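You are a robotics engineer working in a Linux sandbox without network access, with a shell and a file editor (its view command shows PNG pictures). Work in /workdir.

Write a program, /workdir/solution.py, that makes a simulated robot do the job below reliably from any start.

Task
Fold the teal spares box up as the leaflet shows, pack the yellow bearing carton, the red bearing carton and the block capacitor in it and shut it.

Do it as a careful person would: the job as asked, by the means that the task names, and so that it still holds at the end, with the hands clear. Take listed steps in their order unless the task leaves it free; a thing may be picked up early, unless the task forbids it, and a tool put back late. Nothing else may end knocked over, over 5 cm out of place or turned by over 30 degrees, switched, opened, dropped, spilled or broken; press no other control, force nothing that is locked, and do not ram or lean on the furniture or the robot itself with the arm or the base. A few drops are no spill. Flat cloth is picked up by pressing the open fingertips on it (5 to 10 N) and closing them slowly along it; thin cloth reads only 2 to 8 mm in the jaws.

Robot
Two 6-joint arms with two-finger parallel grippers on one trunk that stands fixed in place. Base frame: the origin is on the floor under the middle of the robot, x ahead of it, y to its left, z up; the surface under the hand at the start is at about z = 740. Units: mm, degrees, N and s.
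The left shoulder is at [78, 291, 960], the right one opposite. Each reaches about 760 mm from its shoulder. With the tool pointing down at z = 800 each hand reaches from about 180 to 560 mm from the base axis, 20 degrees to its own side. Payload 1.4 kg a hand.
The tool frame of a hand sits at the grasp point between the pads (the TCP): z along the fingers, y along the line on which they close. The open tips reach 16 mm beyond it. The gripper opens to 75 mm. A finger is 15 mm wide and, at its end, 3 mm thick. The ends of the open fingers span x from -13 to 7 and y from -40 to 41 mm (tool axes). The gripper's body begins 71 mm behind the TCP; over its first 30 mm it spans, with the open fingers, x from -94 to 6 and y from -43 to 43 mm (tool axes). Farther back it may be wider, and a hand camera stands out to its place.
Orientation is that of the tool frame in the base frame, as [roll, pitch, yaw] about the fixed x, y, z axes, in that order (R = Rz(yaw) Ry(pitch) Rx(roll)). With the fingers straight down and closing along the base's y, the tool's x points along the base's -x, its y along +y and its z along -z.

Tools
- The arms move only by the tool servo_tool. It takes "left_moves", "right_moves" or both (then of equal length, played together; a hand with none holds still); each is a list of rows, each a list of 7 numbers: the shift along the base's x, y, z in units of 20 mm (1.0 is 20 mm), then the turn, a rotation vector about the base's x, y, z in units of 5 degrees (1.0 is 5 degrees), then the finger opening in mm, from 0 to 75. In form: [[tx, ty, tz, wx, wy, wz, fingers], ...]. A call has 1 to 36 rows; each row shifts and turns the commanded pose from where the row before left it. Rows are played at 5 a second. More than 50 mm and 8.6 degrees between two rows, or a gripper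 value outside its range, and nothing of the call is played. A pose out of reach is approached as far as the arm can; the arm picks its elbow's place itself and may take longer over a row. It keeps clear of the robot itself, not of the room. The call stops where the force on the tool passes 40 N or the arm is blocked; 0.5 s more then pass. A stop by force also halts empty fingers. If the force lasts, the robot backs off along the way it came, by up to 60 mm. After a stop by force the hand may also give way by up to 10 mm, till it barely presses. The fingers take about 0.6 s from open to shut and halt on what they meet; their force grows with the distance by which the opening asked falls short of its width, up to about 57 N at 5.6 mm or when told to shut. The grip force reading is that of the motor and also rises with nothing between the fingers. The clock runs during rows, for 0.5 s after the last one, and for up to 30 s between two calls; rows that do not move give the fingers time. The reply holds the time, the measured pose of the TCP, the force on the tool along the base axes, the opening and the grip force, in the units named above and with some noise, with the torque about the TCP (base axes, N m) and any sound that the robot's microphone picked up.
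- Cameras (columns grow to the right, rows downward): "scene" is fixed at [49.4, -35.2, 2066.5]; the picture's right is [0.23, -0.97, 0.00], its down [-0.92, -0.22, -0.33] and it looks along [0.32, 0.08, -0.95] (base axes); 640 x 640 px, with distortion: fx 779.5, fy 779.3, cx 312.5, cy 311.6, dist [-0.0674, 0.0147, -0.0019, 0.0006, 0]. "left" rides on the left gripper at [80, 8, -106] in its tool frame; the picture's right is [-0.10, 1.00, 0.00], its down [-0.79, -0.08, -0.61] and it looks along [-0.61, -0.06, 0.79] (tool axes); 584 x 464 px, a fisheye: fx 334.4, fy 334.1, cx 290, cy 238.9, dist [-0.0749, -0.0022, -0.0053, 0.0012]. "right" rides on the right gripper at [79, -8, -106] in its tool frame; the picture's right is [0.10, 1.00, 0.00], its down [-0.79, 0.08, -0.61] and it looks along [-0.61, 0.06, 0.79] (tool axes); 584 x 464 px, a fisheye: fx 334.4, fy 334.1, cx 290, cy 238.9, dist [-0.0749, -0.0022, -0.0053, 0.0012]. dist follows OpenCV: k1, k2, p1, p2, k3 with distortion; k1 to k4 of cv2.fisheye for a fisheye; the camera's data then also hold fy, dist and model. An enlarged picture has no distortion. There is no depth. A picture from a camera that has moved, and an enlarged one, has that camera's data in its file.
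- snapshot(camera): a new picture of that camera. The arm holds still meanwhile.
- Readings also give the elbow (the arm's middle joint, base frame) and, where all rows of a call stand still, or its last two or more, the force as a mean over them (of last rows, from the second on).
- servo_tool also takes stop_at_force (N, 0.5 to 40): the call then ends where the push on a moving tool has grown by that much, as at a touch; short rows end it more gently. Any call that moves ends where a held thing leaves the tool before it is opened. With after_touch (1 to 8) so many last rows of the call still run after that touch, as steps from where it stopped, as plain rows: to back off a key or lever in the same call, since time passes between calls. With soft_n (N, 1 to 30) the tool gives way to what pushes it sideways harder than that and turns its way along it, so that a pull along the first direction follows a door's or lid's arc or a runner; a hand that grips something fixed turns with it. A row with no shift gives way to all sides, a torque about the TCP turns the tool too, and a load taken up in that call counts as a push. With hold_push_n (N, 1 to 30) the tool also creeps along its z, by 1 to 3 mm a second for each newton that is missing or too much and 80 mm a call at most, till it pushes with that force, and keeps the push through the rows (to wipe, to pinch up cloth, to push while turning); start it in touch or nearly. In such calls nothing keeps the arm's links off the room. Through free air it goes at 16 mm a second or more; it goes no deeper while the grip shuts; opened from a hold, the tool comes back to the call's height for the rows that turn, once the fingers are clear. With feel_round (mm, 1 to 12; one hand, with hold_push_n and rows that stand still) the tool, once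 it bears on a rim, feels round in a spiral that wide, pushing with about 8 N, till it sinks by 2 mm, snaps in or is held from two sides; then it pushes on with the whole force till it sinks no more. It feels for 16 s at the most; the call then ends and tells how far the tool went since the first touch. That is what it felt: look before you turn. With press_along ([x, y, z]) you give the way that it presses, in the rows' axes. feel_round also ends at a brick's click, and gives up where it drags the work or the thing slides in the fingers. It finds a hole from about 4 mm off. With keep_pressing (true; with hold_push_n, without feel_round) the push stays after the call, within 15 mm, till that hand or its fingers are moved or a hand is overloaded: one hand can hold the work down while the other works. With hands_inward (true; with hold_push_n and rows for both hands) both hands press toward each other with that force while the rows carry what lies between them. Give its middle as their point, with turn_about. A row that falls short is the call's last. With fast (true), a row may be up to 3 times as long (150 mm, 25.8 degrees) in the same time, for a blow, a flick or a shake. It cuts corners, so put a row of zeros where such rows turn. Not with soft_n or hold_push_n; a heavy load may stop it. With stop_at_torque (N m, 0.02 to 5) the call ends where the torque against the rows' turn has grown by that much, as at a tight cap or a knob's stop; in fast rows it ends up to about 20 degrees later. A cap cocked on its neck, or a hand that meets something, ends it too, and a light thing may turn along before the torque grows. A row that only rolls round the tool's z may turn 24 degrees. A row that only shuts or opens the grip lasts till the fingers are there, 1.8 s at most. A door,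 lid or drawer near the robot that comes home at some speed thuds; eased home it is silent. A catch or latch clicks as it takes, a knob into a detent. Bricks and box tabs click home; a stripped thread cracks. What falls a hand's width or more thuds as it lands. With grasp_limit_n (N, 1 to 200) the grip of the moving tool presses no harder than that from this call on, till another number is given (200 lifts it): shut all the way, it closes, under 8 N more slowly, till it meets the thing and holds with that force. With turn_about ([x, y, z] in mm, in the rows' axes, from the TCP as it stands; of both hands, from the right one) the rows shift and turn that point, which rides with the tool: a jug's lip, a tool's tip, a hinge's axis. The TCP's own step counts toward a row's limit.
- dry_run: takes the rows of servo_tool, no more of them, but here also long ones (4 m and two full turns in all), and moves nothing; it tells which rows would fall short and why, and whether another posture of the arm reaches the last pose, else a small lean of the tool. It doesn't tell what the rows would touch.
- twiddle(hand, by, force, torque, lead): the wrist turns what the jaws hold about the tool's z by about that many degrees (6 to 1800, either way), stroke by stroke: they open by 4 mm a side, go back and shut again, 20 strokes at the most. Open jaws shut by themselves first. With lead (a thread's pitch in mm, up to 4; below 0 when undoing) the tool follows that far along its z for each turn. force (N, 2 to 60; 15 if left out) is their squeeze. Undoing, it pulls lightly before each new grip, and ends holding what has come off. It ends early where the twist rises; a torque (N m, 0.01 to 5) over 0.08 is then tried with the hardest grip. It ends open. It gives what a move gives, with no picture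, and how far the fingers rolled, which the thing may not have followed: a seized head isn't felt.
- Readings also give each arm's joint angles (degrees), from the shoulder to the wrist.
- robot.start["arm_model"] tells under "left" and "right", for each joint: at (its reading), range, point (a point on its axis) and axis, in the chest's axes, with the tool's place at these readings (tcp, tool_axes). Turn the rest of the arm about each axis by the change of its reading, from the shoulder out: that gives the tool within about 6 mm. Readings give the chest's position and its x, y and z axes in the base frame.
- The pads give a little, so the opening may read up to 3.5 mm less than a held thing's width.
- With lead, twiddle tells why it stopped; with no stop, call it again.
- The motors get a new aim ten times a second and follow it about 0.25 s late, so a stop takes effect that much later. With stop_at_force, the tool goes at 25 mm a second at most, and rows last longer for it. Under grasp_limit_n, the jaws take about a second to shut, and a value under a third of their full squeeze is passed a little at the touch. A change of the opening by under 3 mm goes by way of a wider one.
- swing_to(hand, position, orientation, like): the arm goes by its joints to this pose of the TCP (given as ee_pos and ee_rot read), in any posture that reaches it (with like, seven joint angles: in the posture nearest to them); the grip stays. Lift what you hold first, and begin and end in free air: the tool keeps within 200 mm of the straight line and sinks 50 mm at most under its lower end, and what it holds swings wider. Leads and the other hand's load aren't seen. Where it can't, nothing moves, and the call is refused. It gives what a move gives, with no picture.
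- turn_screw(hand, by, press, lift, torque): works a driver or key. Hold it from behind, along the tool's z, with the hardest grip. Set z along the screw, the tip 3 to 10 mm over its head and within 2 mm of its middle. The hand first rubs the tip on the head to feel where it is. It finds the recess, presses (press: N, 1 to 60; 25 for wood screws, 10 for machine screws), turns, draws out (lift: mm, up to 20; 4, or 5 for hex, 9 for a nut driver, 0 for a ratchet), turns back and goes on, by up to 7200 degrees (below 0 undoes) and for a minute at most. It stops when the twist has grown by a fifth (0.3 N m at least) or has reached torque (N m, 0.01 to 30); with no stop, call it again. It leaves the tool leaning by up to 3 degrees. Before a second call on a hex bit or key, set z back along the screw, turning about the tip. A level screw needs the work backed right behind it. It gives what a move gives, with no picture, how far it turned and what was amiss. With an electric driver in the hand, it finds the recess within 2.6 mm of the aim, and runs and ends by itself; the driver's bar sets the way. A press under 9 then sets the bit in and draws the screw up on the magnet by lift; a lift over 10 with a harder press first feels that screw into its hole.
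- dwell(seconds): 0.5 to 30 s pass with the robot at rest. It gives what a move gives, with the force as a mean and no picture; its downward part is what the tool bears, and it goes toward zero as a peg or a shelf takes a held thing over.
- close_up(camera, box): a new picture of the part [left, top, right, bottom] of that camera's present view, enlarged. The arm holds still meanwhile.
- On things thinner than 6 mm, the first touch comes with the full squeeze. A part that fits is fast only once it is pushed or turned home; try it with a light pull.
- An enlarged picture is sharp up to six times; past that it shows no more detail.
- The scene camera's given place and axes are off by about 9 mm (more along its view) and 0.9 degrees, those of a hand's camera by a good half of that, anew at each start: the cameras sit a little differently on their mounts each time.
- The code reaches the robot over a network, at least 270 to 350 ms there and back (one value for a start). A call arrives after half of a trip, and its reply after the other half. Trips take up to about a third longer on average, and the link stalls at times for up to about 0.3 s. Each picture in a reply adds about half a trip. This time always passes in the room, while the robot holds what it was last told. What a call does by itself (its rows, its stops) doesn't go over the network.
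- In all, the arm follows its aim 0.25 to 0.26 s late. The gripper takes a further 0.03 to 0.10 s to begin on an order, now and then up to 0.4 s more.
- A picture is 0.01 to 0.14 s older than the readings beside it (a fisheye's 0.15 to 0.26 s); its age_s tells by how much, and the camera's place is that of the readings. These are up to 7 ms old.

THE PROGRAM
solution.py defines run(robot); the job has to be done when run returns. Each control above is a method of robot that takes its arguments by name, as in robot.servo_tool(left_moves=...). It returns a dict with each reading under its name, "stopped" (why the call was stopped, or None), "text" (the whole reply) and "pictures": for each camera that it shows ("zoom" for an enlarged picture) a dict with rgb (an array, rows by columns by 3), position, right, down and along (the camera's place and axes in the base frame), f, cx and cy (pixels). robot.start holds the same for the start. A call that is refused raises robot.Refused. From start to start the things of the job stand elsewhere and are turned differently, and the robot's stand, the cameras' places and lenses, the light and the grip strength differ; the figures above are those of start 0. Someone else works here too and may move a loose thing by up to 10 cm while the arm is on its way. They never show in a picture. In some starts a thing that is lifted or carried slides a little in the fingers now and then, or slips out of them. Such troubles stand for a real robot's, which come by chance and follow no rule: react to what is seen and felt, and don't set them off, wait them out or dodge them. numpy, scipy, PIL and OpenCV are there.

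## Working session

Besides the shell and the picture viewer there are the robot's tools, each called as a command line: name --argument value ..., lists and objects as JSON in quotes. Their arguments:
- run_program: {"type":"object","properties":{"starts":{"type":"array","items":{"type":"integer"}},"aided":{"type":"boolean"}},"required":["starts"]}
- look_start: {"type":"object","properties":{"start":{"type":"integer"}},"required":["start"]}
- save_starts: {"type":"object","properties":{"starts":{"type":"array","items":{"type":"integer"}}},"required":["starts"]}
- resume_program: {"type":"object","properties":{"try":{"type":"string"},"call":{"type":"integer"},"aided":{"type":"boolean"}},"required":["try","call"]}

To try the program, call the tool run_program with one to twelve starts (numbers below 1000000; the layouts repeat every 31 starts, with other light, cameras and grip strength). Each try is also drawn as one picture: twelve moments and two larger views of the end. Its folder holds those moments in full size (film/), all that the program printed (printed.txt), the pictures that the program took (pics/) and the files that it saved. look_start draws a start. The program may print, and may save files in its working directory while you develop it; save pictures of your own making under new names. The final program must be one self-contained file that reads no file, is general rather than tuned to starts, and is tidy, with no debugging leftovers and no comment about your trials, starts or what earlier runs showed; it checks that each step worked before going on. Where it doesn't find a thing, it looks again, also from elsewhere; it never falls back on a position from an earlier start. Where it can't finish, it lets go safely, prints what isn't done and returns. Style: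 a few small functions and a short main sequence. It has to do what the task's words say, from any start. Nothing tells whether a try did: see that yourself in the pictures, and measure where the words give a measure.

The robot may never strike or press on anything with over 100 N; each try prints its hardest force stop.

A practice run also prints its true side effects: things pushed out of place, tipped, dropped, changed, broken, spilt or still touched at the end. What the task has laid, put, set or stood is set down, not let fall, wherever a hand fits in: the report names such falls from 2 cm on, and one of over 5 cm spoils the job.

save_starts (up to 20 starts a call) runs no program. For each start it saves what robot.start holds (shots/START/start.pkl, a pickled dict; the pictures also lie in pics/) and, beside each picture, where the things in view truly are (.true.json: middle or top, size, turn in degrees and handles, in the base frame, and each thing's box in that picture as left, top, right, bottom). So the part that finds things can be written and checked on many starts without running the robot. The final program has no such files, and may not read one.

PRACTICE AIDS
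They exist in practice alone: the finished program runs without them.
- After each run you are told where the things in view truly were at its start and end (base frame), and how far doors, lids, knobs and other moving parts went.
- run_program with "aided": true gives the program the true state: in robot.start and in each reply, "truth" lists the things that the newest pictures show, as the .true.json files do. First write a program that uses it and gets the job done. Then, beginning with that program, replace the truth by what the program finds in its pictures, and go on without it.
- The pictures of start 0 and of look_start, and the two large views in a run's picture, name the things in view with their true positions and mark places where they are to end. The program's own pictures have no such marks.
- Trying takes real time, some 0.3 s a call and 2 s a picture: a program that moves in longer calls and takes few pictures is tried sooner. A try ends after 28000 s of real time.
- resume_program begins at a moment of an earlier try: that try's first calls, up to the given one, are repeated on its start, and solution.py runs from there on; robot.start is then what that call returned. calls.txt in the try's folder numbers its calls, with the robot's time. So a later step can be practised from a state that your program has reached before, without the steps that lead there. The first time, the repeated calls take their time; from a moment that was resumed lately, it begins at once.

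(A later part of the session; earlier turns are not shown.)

run_program --starts '[20,51,82]' --aided true

```text
start 20: the program ran to its end; ended at 285 s after 131 calls; force stops 0; side effects: none; picture: runs/021_start20/film.png
truly, at the start (base frame, mm): teal spares box middle [403.0, -59.0, 741.0], turned 139.0 degrees; bearing carton middle [419.0, 452.0, 748.0], turned -101.0 degrees; teal spares box inside top [402.0, -60.0, 743.0], turned 139.0 degrees; bearing carton middle [552.0, 269.0, 748.0], turned 132.0 degrees; block capacitor middle [418.0, -336.0, 750.0], turned 151.0 degrees; teal spares box back wall middle [340.0, -131.0, 741.0], turned to -0.0 degrees (shut 90.0, open 0.0); teal spares box right back ear middle [264.0, -65.0, 741.0], turned to 0.0 degrees (shut 90.0, open 0.0); teal spares box right side middle [327.0, 7.0, 741.0], turned to -0.0 degrees (shut 90.0, open 0.0); teal spares box lid middle [281.0, -200.0, 741.0], turned to 0.0 degrees (shut 90.0, open 0.0); teal spares box right lid wing middle [211.0, -143.0, 741.0], turned to 0.0 degrees (shut 90.0, open 0.0); teal spares box left back ear middle [416.0, -197.0, 741.0], turned to 0.0 degrees (shut 90.0, open 0.0); teal spares box left side middle [479.0, -125.0, 741.0], turned to -0.0 degrees (shut 90.0, open 0.0); teal spares box left lid wing middle [347.0, -261.0, 741.0], turned to 0.0 degrees (shut 90.0, open 0.0); teal spares box right front ear middle [391.0, 80.0, 741.0], turned to -0.0 degrees (shut 90.0, open 0.0); teal spares box front wall middle [465.0, 13.0, 741.0], turned to -0.0 degrees (shut 90.0, open 0.0); teal spares box lid flap middle [224.0, -265.0, 741.0], turned to 0.0 degrees (shut 90.0, open 0.0)
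truly, at the end (base frame, mm): teal spares box middle [373.0, 43.0, 742.0], turned -169.0 degrees; bearing carton middle [419.0, 452.0, 748.0], turned -101.0 degrees; teal spares box inside top [374.0, 41.0, 743.0], turned -169.0 degrees; bearing carton middle [552.0, 269.0, 748.0], turned 132.0 degrees; block capacitor middle [496.0, -355.0, 750.0], turned 132.0 degrees; teal spares box right back ear middle [318.0, -44.0, 777.0], turned to 76.5 degrees (shut 90.0, open 0.0); teal spares box inner wall middle [344.0, 190.0, 742.0], turned to 0.2 degrees (shut 90.0, open 0.0); teal spares box wall top middle [350.0, 164.0, 742.0], turned to -0.2 degrees (shut 90.0, open 0.0); teal spares box back wall middle [392.0, -51.0, 742.0], turned to -0.0 degrees (shut 90.0, open 0.0); teal spares box front wall middle [355.0, 137.0, 742.0], turned to -0.0 degrees (shut 90.0, open 0.0); teal spares box left front ear middle [416.0, 128.0, 774.0], turned to 76.4 degrees (shut 90.0, open 0.0); teal spares box left back ear middle [446.0, -19.0, 773.0], turned to 76.7 degrees (shut 90.0, open 0.0); teal spares box right side middle [283.0, 25.0, 761.0], turned to 51.8 degrees (shut 90.0, open 0.0); teal spares box right front ear middle [291.0, 103.0, 778.0], turned to 76.2 degrees (shut 90.0, open 0.0); teal spares box lid middle [409.0, -140.0, 741.0], turned to 0.0 degrees (shut 90.0, open 0.0); teal spares box left side middle [456.0, 59.0, 764.0], turned to 70.1 degrees (shut 90.0, open 0.0)
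truly, parts that move: teal spares box back wall turns from 90 (shut) to 0 (open) degrees: -0 at the start, -2.4 to 1.6 on the way, -0 at the end; teal spares box right back ear turns from 90 (shut) to 0 (open) degrees: 0 at the start, 0 to 144 on the way, 76.5 at the end; teal spares box right side turns from 90 (shut) to 0 (open) degrees: -0 at the start, -0 to 90.3 on the way, 51.8 at the end; teal spares box lid turns from 90 (shut) to 0 (open) degrees: 0 at the start, -0.3 to 2.5 on the way, 0 at the end; teal spares box right lid wing turns from 90 (shut) to 0 (open) degrees: 0 at the start, 0 to 0.5 on the way, 0.5 at the end; teal spares box left back ear turns from 90 (shut) to 0 (open) degrees: 0 at the start, -0.1 to 144.8 on the way, 76.7 at the end; teal spares box left side turns from 90 (shut) to 0 (open) degrees: -0 at the start, -0 to 134.2 on the way, 70.1 at the end; teal spares box left lid wing turns from 90 (shut) to 0 (open) degrees: 0 at the start, 0 to 0.7 on the way, 0.6 at the end

start 51: the program ran to its end; ended at 174 s after 83 calls; force stops 0; side effects: none; picture: runs/021_start51/film.png
truly, at the start (base frame, mm): teal spares box middle [403.0, -59.0, 741.0], turned 139.0 degrees; bearing carton middle [419.0, 452.0, 748.0], turned -101.0 degrees; teal spares box inside top [402.0, -60.0, 743.0], turned 139.0 degrees; bearing carton middle [552.0, 269.0, 748.0], turned 132.0 degrees; block capacitor middle [418.0, -336.0, 750.0], turned 151.0 degrees; teal spares box right back ear middle [264.0, -65.0, 741.0], turned to 0.0 degrees (shut 90.0, open 0.0); teal spares box right lid wing middle [211.0, -143.0, 741.0], turned to 0.0 degrees (shut 90.0, open 0.0); teal spares box back wall middle [340.0, -131.0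, 741.0], turned to -0.0 degrees (shut 90.0, open 0.0); teal spares box lid middle [281.0, -200.0, 741.0], turned to 0.0 degrees (shut 90.0, open 0.0); teal spares box right side middle [327.0, 7.0, 741.0], turned to -0.0 degrees (shut 90.0, open 0.0); teal spares box right front ear middle [391.0, 80.0, 741.0], turned to -0.0 degrees (shut 90.0, open 0.0); teal spares box lid flap middle [224.0, -265.0, 741.0], turned to 0.0 degrees (shut 90.0, open 0.0); teal spares box left back ear middle [416.0, -197.0, 741.0], turned to 0.0 degrees (shut 90.0, open 0.0); teal spares box left lid wing middle [347.0, -261.0, 741.0], turned to 0.0 degrees (shut 90.0, open 0.0); teal spares box left side middle [479.0, -125.0, 741.0], turned to -0.0 degrees (shut 90.0, open 0.0); teal spares box front wall middle [465.0, 13.0, 741.0], turned to -0.0 degrees (shut 90.0, open 0.0)
truly, at the end (base frame, mm): teal spares box middle [367.0, 49.0, 741.0], turned -148.0 degrees; bearing carton middle [419.0, 452.0, 748.0], turned -101.0 degrees; teal spares box inside top [368.0, 47.0, 743.0], turned -148.0 degrees; bearing carton middle [552.0, 269.0, 748.0], turned 132.0 degrees; block capacitor middle [418.0, -336.0, 750.0], turned 151.0 degrees; teal spares box left side middle [452.0, 103.0, 742.0], turned to 1.1 degrees (shut 90.0, open 0.0); teal spares box right side middle [283.0, -5.0, 747.0], turned to 12.2 degrees (shut 90.0, open 0.0); teal spares box back wall middle [419.0, -32.0, 742.0], turned to 0.1 degrees (shut 90.0, open 0.0); teal spares box left back ear middle [503.0, 22.0, 742.0], turned to 0.5 degrees (shut 90.0, open 0.0); teal spares box left front ear middle [400.0, 185.0, 742.0], turned to 0.1 degrees (shut 90.0, open 0.0); teal spares box right back ear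 middle [334.0, -85.0, 747.0], turned to 0.1 degrees (shut 90.0, open 0.0); teal spares box front wall middle [316.0, 130.0, 742.0], turned to 0.9 degrees (shut 90.0, open 0.0); teal spares box right front ear middle [231.0, 77.0, 746.0], turned to -0.1 degrees (shut 90.0, open 0.0); teal spares box wall top middle [301.0, 153.0, 742.0], turned to -0.2 degrees (shut 90.0, open 0.0); teal spares box inner wall middle [287.0, 176.0, 743.0], turned to 0.1 degrees (shut 90.0, open 0.0); teal spares box lid middle [467.0, -108.0, 742.0], turned to -0.1 degrees (shut 90.0, open 0.0)
truly, parts that move: teal spares box right back ear turns from 90 (shut) to 0 (open) degrees: 0 at the start, 0 to 0.2 on the way, 0.1 at the end; teal spares box right lid wing turns from 90 (shut) to 0 (open) degrees: 0 at the start, 0 to 0.3 on the way, 0.3 at the end; teal spares box back wall turns from 90 (shut) to 0 (open) degrees: -0 at the start, -0.1 to 0.8 on the way, 0.1 at the end; teal spares box lid turns from 90 (shut) to 0 (open) degrees: 0 at the start, -0.2 to 0.1 on the way, -0.1 at the end; teal spares box right side turns from 90 (shut) to 0 (open) degrees: -0 at the start, -0 to 28.9 on the way, 12.2 at the end; teal spares box right front ear turns from 90 (shut) to 0 (open) degrees: -0 at the start, -0.1 to -0 on the way, -0.1 at the end; teal spares box lid flap turns from 90 (shut) to 0 (open) degrees: 0 at the start, 0 to 0.2 on the way, 0.2 at the end; teal spares box left back ear turns from 90 (shut) to 0 (open) degrees: 0 at the start, 0 to 0.6 on the way, 0.5 at the end

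start 82: the program ran to its end; ended at 128 s after 60 calls; force stops 0; side effects: spares box lid is still touched; picture: runs/021_start82/film.png
truly, at the start (base frame, mm): teal spares box middle [403.0, -59.0, 741.0], turned 139.0 degrees; bearing carton middle [419.0, 452.0, 748.0], turned -101.0 degrees; teal spares box inside top [402.0, -60.0, 743.0], turned 139.0 degrees; bearing carton middle [552.0, 269.0, 748.0], turned 132.0 degrees; block capacitor middle [418.0, -336.0, 750.0], turned 151.0 degrees; teal spares box back wall middle [340.0, -131.0, 741.0], turned to -0.0 degrees (shut 90.0, open 0.0); teal spares box right back ear middle [264.0, -65.0, 741.0], turned to 0.0 degrees (shut 90.0, open 0.0); teal spares box lid middle [281.0, -200.0, 741.0], turned to 0.0 degrees (shut 90.0, open 0.0); teal spares box right side middle [327.0, 7.0, 741.0], turned to -0.0 degrees (shut 90.0, open 0.0); teal spares box right front ear middle [391.0, 81.0, 741.0], turned to -0.0 degrees (shut 90.0, open 0.0); teal spares box right lid wing middle [211.0, -143.0, 741.0], turned to 0.0 degrees (shut 90.0, open 0.0); teal spares box left back ear middle [416.0, -197.0, 741.0], turned to 0.0 degrees (shut 90.0, open 0.0); teal spares box left side middle [479.0, -125.0, 741.0], turned to -0.0 degrees (shut 90.0, open 0.0); teal spares box left lid wing middle [347.0, -261.0, 741.0], turned to 0.0 degrees (shut 90.0, open 0.0); teal spares box front wall middle [465.0, 13.0, 741.0], turned to -0.0 degrees (shut 90.0, open 0.0); teal spares box lid flap middle [225.0, -265.0, 741.0], turned to 0.0 degrees (shut 90.0, open 0.0)
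truly, at the end (base frame, mm): teal spares box middle [367.0, 14.0, 742.0], turned -171.0 degrees; bearing carton middle [419.0, 452.0, 748.0], turned -101.0 degrees; teal spares box inside top [367.0, 13.0, 743.0], turned -171.0 degrees; bearing carton middle [552.0, 269.0, 748.0], turned 132.0 degrees; block capacitor middle [418.0, -336.0, 750.0], turned 151.0 degrees; teal spares box lid middle [396.0, -170.0, 741.0], turned to 0.0 degrees (shut 90.0, open 0.0); teal spares box lid flap middle [406.0, -233.0, 761.0], turned to 96.9 degrees (shut 90.0, open 0.0); teal spares box right lid wing middle [308.0, -187.0, 742.0], turned to 0.4 degrees (shut 90.0, open 0.0); teal spares box left lid wing middle [486.0, -158.0, 742.0], turned to 1.1 degrees (shut 90.0, open 0.0); teal spares box back wall middle [382.0, -80.0, 742.0], turned to -0.0 degrees (shut 90.0, open 0.0); teal spares box left back ear middle [481.0, -64.0, 742.0], turned to 0.1 degrees (shut 90.0, open 0.0); teal spares box right back ear middle [283.0, -96.0, 742.0], turned to 0.2 degrees (shut 90.0, open 0.0); teal spares box left side middle [466.0, 30.0, 742.0], turned to 0.1 degrees (shut 90.0, open 0.0); teal spares box right side middle [267.0, -2.0, 742.0], turned to 0.3 degrees (shut 90.0, open 0.0); teal spares box left front ear middle [451.0, 126.0, 742.0], turned to 0.2 degrees (shut 90.0, open 0.0); teal spares box front wall middle [352.0, 109.0, 742.0], turned to 0.0 degrees (shut 90.0, open 0.0)
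truly, parts that move: teal spares box back wall turns from 90 (shut) to 0 (open) degrees: -0 at the start, -0.1 to -0 on the way, -0 at the end; teal spares box right back ear turns from 90 (shut) to 0 (open) degrees: 0 at the start, 0 to 0.2 on the way, 0.2 at the end; teal spares box lid turns from 90 (shut) to 0 (open) degrees: 0 at the start, 0 to 0.1 on the way, 0 at the end; teal spares box right side turns from 90 (shut) to 0 (open) degrees: -0 at the start, -0 to 0.3 on the way, 0.3 at the end; teal spares box right front ear turns from 90 (shut) to 0 (open) degrees: -0 at the start, -0 to -0 on the way, 0 at the end; teal spares box right lid wing turns from 90 (shut) to 0 (open) degrees: 0 at the start, 0 to 0.4 on the way, 0.4 at the end; teal spares box left back ear turns from 90 (shut) to 0 (open) degrees: 0 at the start, 0 to 0.1 on the way, 0.1 at the end; teal spares box left side turns from 90 (shut) to 0 (open) degrees: -0 at the start, -0 to 0.1 on the way, 0.1 at the end
```

```bash
cd /workdir && awk '/===== A/{f=1} f{print} /===== sides/{exit}' runs/021_start20/out.txt | cut -c1-200; echo; awk '/===== C/{f=1} f' runs/021_start51/out.txt | cut -c1-170 | head -24
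```

```text
32 62s ===== A
33 66s   . l[-0 92 61] e[-0 0 1] w75 r[-0 -175 85] e[-0 -1 -0] w0 box(385,-37,1,-39,t0)   
34 66s look l  151 0 [378.7 -50.0 -41.3] off [-2.2 -0.4 0.3 -1.3 -0.4 0.2] 
35 70s   . l[-0 93 11] e[-0 1 1] w75 box(385,-37,1,-39,t0)   
36 72s   . l[-2 93 3] e[-2 1 2] w75 F[0 0 -10] box(385,-37,0,-39,t0)   
37 74s   . l[-1 92 3] e[-1 2 2] w68 F[0 0 -10] box(387,-34,0,-39,t0)   
38 77s   . l[-4 88 12] e[-4 1 -1] w63 F[0 0 -25] box(387,-34,0,-39,t0) ls=28   
39 79s   . l[0 88 45] e[0 0 0] w74 box(387,-35,1,-39,t0) ls=9   
40 82s   . r[0 -93 60] e[0 -1 -1] w75 l[-0 176 86] e[-0 2 1] w0 box(387,-35,1,-39,t0) ls=9   
41 82s look r  117 1 [374.1 -49.6 -42.0] off [-2.5 -0.5 1.2 4.0 -0.4 -2.0] 
42 85s   . r[-1 -93 10] e[-1 -1 -0] w75 box(387,-35,1,-39,t0) ls=9   
43 87s   . r[1 -95 2] e[1 -3 1] w75 F[0 0 -10] box(387,-35,1,-39,t0) ls=9   
44 89s   . r[-0 -95 2] e[-0 -5 1] w64 F[0 0 -10] box(385,-36,0,-39,t0) ls=9   
45 92s   . r[0 -92 12] e[0 -5 -2] w60 F[0 0 -25] box(385,-37,0,-39,t0) rs=26 ls=9   
46 94s   . r[-0 -89 44] e[-0 -1 -1] w75 box(386,-35,1,-39,t0) rs=7 ls=9   
47 97s   . l[1 136 64] e[1 1 2] w0 r[0 -136 62] e[0 -0 -0] w0 box(386,-35,1,-39,t0) ls=9 rs=7   
48 97s look l  127 4 [375.1 -51.2 -42.1] off [-2.4 -0.3 0.3 -1.5 -0.5 0.9] 
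49 97s look r  130 2 [377.4 -49.4 -42.1] off [-2.5 -0.9 1.2 3.9 -0.3 -2.2] 
50 102s   . l[-0 135 9] e[-0 -0 0] w0 r[-0 -137 9] e[-0 -1 -0] w0 box(386,-35,1,-39,t0) ls=9 rs=7   
51 104s   . l[0 135 1] e[0 -0 1] w0 F[0 0 -2] r[-1 -137 3] e[-1 -1 3] w0 F[0 0 -2] box(386,-35,1,-39,t0) ls=9 rs=7   
52 106s   . l[-0 124 2] e[-0 -4 2] w0 F[-0 -6 -2] r[2 -125 4] e[2 3 4] w0 F[0 6 -2] box(386,-35,0,-39,t0) ls=8 rs=6   
53 108s   . l[-2 119 15] e[-2 -5 1] w0 F[-0 -14 -1] r[5 -118 18] e[5 6 4] w0 F[0 14 -1] box(388,-34,0,-38,t0) ls=24 rs=22   
54 110s   . l[-7 113 27] e[-7 5 -8] w0 F[-0 -7 -1] r[3 -111 34] e[3 -2 -1] w0 F[0 7 -1] box(384,-33,0,-37,t0) ls=40 rs=46   
55 114s   . l[-3 77 36] e[-3 4 -2] w0 F[-0 -4 -3] r[2 -80 34] e[2 -7 -4] w0 F[0 4 -3] box(384,-36,0,-37,t0) rs=90 ls=88   
56 117s   . l[-4 67 22] e[-4 19 -4] w0 F[-0 -2 -4] box(384,-36,0,-37,t0) ls=115 rs=90   
56 117s swept [-9.3 21.9] 124.3 1.8
57 118s   . l[-4 62 18] e[-4 13 -8] w0 F[-0 -3 -8] box(384,-36,0,-37,t0) ls=134 rs=90   
57 118s swept [-14.9 17.5] 142.9 2.6
58 120s   . l[-2 79 35] e[-2 5 -3] w0 F[-0 -1 -1] box(392,-29,1,-36,t0) rs=83 ls=107   
59 123s   . r[3 -62 17] e[3 -13 -9] w0 F[0 2 -4] box(397,-21,0,-35,t0) rs=89 ls=121   
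59 123s swept [-15.0 16.7] 144.6 1.8
60 125s   . r[2 -77 35] e[2 -3 -4] w0 F[0 1 -1] box(393,-25,5,-35,t3) rs=72 ls=116   
61 128s   . l[0 102 70] e[0 0 -0] w0 r[1 -102 70] e[1 -0 0] w0 box(387,-30,1,-37,t0) ls=70 rs=51   
62 128s film
63 128s look l  134 1 [376.6 -46.8 -40.4] off [-2.9 -0.6 0.7 -1.4 -0.6 0.9] ls=69 rs=40
63 128s ===== sides

32 61s ===== C
33 66s   . r[-1 -93 60] e[-1 -1 -0] w75 l[-244 96 144] e[1 1 -1] w75 box(370,44,1,-58,t0)   
34 66s look r  157 0 [363.5 29.8 -61.0] off [-2.8 -1.0 1.7 3.0 -0.3 -2.4] 
35 70s   . r[1 -93 9] e[1 -1 -1] w75 box(370,44,1,-58,t0)   
36 72s   . r[1 -94 4] e[1 -2 3] w75 F[0 0 -10] box(370,44,0,-58,t0)   
37 74s   . r[0 -93 5] e[0 -3 4] w67 F[0 0 -10] box(369,43,0,-58,t0)   
38 77s   . r[0 -97 13] e[0 -10 -1] w54 F[0 0 -25] box(369,44,0,-58,t0) rs=26   
39 80s   . r[-1 -88 43] e[-1 0 -2] w75 box(374,49,1,-59,t0) rs=8   
40 83s   . r[1 -136 62] e[1 -1 0] w0 l[-2 105 64] e[-2 0 -0] w0 box(374,49,1,-59,t0) rs=8   
41 83s look l  125 0 [367.1 30.5 -61.5] off [-2.9 0.3 -1.0 -0.6 -0.3 -0.5] 
42 86s   . l[-2 105 11] e[-2 -0 -1] w0 box(374,49,1,-59,t0) rs=8   
43 88s   . l[-2 105 1] e[-2 -0 -2] w0 F[0 0 -24] box(374,49,1,-59,t0) rs=8   
44 88s look r  162 0 [368.8 33.5 -62.0] off [-3.0 -1.2 2.2 2.7 -0.3 -2.7] 
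45 91s   . r[1 -133 10] e[1 2 1] w0 box(374,49,1,-59,t0) rs=8   
46 93s   . r[0 -135 5] e[0 0 5] w0 F[0 0 -2] box(374,49,1,-59,t0) rs=8   
47 95s   . r[2 -128 5] e[2 -0 5] w0 F[-0 6 -2] box(374,49,0,-59,t0) rs=8   
48 97s   . r[6 -121 16] e[6 4 1] w0 F[-0 14 -1] box(375,49,0,-59,t0) rs=20   
49 100s   . r[5 -119 29] e[5 -10 -6] w0 F[-0 7 -1] box(375,50,4,-59,t3) ls=2 rs=27   
50 103s   . r[6 -120 21] e[6 -46 -17] w0 F[-0 4 -3] box(375,50,0,-59,t0) rs=29   
51 106s   . r[6 -127 5] e[6 -78 -21] w0 F[0 2 -4] box(375,50,0,-59,t0) rs=7   
51 106s swept [50.1 5.2] 8.8 1.8
52 107s   . r[7 -127 4] e[7 -78 -22] w0 F[-0 3 -8] box(375,50,0,-59,t0) rs=7   
52 107s swept [50.4 3.9] 7.4 2.6
53 109s   . r[8 -127 3] e[8 -79 -23] w0 F[-0 4 -11] box(375,50,0,-59,t0) rs=7   
```

```bash
cd /workdir && awk '/===== B/{f=1} f' runs/021_start82/out.txt | cut -c1-190; grep -c . runs/021_start20/out.txt; sed -n 1,24p runs/021_start20/out.txt | cut -c1-150
```

```text
24 44s ===== B
25 48s   . r[264 2 60] e[-0 2 -1] w67 l[-263 -7 146] e[2 1 1] w75 box(370,42,1,-81,t0)   
26 48s look r  142 0 [368.3 28.0 -83.4] off [-3.0 -0.2 0.4 3.8 -1.3 -3.1] 
27 51s   . r[264 1 11] e[0 1 1] w67 box(370,42,1,-81,t0)   
28 53s   . r[264 -1 1] e[-1 -1 -0] w67 F[0 0 -10] box(370,42,1,-81,t0)   
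29 55s   . r[262 -1 1] e[0 -1 -0] w60 F[0 0 -10] box(370,40,1,-81,t0)   
30 58s   . r[260 -1 9] e[0 -1 -3] w55 F[0 0 -25] box(370,40,1,-81,t0) lf=31   
31 60s   . r[261 -1 44] e[1 -1 -0] w75 box(369,43,1,-81,t0) lf=10   
32 64s   . r[304 -1 62] e[0 -1 0] w0 l[142 -1 67] e[2 -1 2] w0 box(369,43,1,-81,t0) lf=10   
33 64s look l  133 0 [365.7 29.5 -83.8] off [-2.2 0.0 -0.5 -0.6 -0.9 0.5] 
34 67s   . l[141 -0 12] e[1 -0 0] w0 box(369,43,1,-81,t0) lf=10   
35 69s   . l[134 -3 -1] e[-6 -3 -4] w0 F[0 0 -24] box(369,43,1,-81,t0) lf=10   
36 69s look r  120 4 [366.8 31.9 -83.5] off [-2.6 -0.5 0.5 4.1 -1.3 -2.7] 
37 72s   . r[305 -2 9] e[1 -2 -0] w0 box(369,43,1,-81,t0) lf=10   
38 74s   . r[305 -2 2] e[1 -2 2] w0 F[0 0 -2] box(369,43,1,-81,t0) lf=10   
39 76s   . r[291 -1 3] e[-5 -1 2] w0 F[-6 0 -2] box(369,43,1,-81,t0) lf=10   
40 78s   . r[284 -1 15] e[-10 -1 4] w0 F[-16 0 -1] box(369,43,1,-81,t0) lf=28   
41 80s   . r[274 -1 31] e[-7 -1 2] w0 F[-8 0 -2] box(369,43,1,-81,t0) lf=58   
42 82s   . r[244 -0 29] e[-7 -0 -2] w0 F[-5 0 -4] box(369,43,1,-81,t0) lf=109   
43 86s   . r[228 -0 8] e[4 -0 2] w0 F[-0 -0 -5] box(369,43,1,-81,t0) lf=172   
43 86s swept [-24.9 7.9] 174.0 1.8
44 87s   . r[228 -1 7] e[5 -1 1] w0 F[-0 -0 -9] box(369,43,1,-81,t0) lf=172   
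44 87s swept [-24.5 7.0] 175.9 2.6
45 89s   . r[246 1 30] e[-5 1 -1] w0 F[-2 0 -1] box(369,43,1,-81,t0) lf=113   
46 91s   . r[277 -1 71] e[-0 -1 1] w0 box(369,43,1,-81,t0) lf=97   
47 94s   . l[133 -5 66] e[-1 -1 1] w0 box(369,44,1,-81,t0) lf=97   
48 94s film
49 94s look r  170 0 [366.2 31.2 -83.6] off [-2.6 -0.2 0.4 3.9 -1.2 -2.7] flap=95
49 94s ===== flap
50 102s   . r[200 83 61] e[0 -0 0] w66 l[-263 -6 146] e[-2 1 1] w75 box(369,44,1,-81,t0) lf=97   
51 102s look r  127 2 [366.3 30.4 -83.2] off [-2.6 -0.2 0.2 3.8 -1.1 -2.8] flap=97
52 105s   . r[196 88 29] e[-4 5 19] w66 box(372,41,1,-80,t0) lf=109   
53 107s   . r[196 83 4] e[-4 -1 3] w66 F[0 0 -10] box(369,15,1,-79,t0) lf=159   
54 109s   . r[196 83 4] e[-4 2 3] w61 F[0 0 -10] box(370,14,1,-79,t0) lf=159   
55 112s   . r[197 73 8] e[-3 -5 -4] w42 F[0 0 -25] box(370,14,1,-79,t0) lf=164   
56 114s   . r[198 81 47] e[-2 2 3] w75 box(366,15,1,-81,t0) lf=98   
57 121s   . r[198 123 62] e[-2 1 -0] w0 l[200 -29 66] e[0 1 1] w0 box(366,15,1,-81,t0) lf=97   
58 121s look l lost 22 60 [366.3 30.4 -83.2] off [-1.9 0.0 -0.5 -0.6 -0.9 0.4] flap=97
58 121s look l  92 0 [361.0 1.8 -83.1] off [-1.9 0.2 -0.3 -0.6 -0.6 0.3] flap=99
59 125s   . l[199 -30 11] e[-1 -0 -1] w0 box(366,15,1,-81,t0) lf=97   
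60 128s   . l[204 -26 6] e[4 4 4] w0 F[0 0 -24] box(367,14,1,-81,t0) lf=97  stopped in row 8 (left hand): the arm was blocked (hand on something outside); the commanded pose is now the measu
60 128s EXC sed(way, 0), way._replace(push=way.push / 6), way] for hand, way in goals.items()}, step=3.5)
    ~~~~~~~~~^^^^^^^^^^^^^^^^^^^^^^^^^^^^^^^^^^^^^^^^^^^^^^^^^^^^^^^^^^^^^^^^^^^^^^^^^^^^^^^^^^^^^^^^^^^^^^^^^^^^^^^^^
  File "/workdir/core.py", line 618, in move
    self.play({hand: ways[1:] + ways[-1:] * wait for hand, ways in routes.items()}, grip)
    ~~~~~~~~~^^^^^^^^^^^^^^^^^^^^^^^^^^^^^^^^^^^^^^^^^^^^^^^^^^^^^^^^^^^^^^^^^^^^^^^^^^^^
  File "/workdir/core.py", line 605, in play
    raise Trouble("a move was stopped: " + reply["stopped"])
core.Trouble: a move was stopped: stopped in row 8 (left hand): the arm was blocked (hand on something outside); the commanded pose is now the measured one

145
3 6s   . l[0 0 55] e[0 0 0] w75 r[223 104 144] e[3 -0 -1] w75 box(403,-59,0,-131,t0)   
4 6s mount left [0.5 -0.7 1.1] (0, 0)
5 6s look l first 150 0 [407.3 -62.5 -131.3] off [-0.1 0.0 -0.3 -0.9 -0.4 0.1] 
6 11s   . r[1 -1 55] e[1 -1 0] w75 l[-214 -291 143] e[0 -0 -2] w75 box(403,-59,0,-131,t0)   
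7 11s mount right [-3.2 -1.4 -0.0] (0, 0)
8 11s look r first 113 0 [395.9 -71.5 -134.2] off [-2.8 -0.4 0.8 3.5 -0.6 -1.9] 
8 11s ===== find
9 18s   . l[-150 -1 43] e[0 -1 1] w0 r[96 0 41] e[1 0 -2] w0 box(403,-59,0,-131,t0)   
10 18s look l  81 0 [395.0 -70.8 -133.2] off [-1.8 -0.7 0.9 -1.4 -0.4 0.3] 
11 18s look r  148 0 [396.5 -71.1 -132.9] off [-2.5 -0.1 0.3 3.7 -0.7 -3.0] 
12 21s   . l[-150 -1 12] e[0 -1 1] w0 r[95 -0 11] e[0 -0 -1] w0 box(403,-59,0,-131,t0)   
13 23s   . l[-151 -1 4] e[-1 -1 1] w0 F[0 0 -10] r[96 0 3] e[1 0 0] w0 F[0 0 -10] box(403,-59,0,-131,t0)   
14 30s   . l[-17 -169 3] e[-2 4 0] w0 F[0 0 -10] r[3 67 2] e[-1 -3 -0] w0 F[0 0 -10] box(392,-37,0,-66,t0)   
15 32s   . l[-17 -169 43] e[-0 -0 -0] w0 r[2 66 43] e[-1 -1 -0] w0 box(392,-37,1,-66,t0)   
16 32s look l lost 49 136 [381.3 -51.7 -47.4] off [-1.7 -0.6 0.8 -1.4 -0.4 0.1] 
16 32s look l  186 3 [387.9 -50.5 -68.1] off [-1.9 -0.2 -0.5 -0.8 -0.4 0.1] 
17 38s   . l[-150 45 42] e[-0 -0 -1] w0 r[227 0 43] e[2 0 -0] w0 box(392,-37,1,-66,t0)   
18 38s look l  125 0 [387.8 -49.5 -68.1] off [-1.9 -0.4 -0.1 -1.1 -0.3 0.1] 
19 38s look r  93 0 [385.1 -51.2 -68.4] off [-2.6 -0.6 1.1 3.5 -0.9 -2.4] 
20 41s   . l[-151 46 12] e[-1 1 -0] w0 r[226 0 11] e[1 0 -0] w0 box(392,-37,1,-66,t0)   
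21 43s   . l[-151 45 3] e[-1 0 1] w0 F[0 0 -10] r[226 -0 2] e[1 -0 -0] w0 F[0 0 -10] box(392,-37,1,-66,t0)   
22 46s   . l[-154 -35 4] e[3 1 1] w0 F[0 0 -10] r[194 102 4] e[-1 -1 1] w0 F[0 0 -10] box(384,-35,1,-45,t0)   
23 48s   . l[-153 -35 43] e[0 -0 1] w0 r[193 102 43] e[-1 0 0] w0 box(384,-35,1,-45,t0)   
24 48s look l  184 1 [375.5 -50.4 -48.1] off [-2.2 -0.5 0.2 -1.3 -0.3 0.3] 
```

```bash
cd /workdir && ls && wc -l src/*.py
```

```text
__pycache__
build.py
core.py
dev.py
kin.py
mont.py
pics
pin.py
runs
shots
solution.py
spy.py
src
start0
tmp
vis.py
  285 src/a_base.py
  265 src/b_box.py
  245 src/c_cell.py
  229 src/d_fold.py
 1024 total
```

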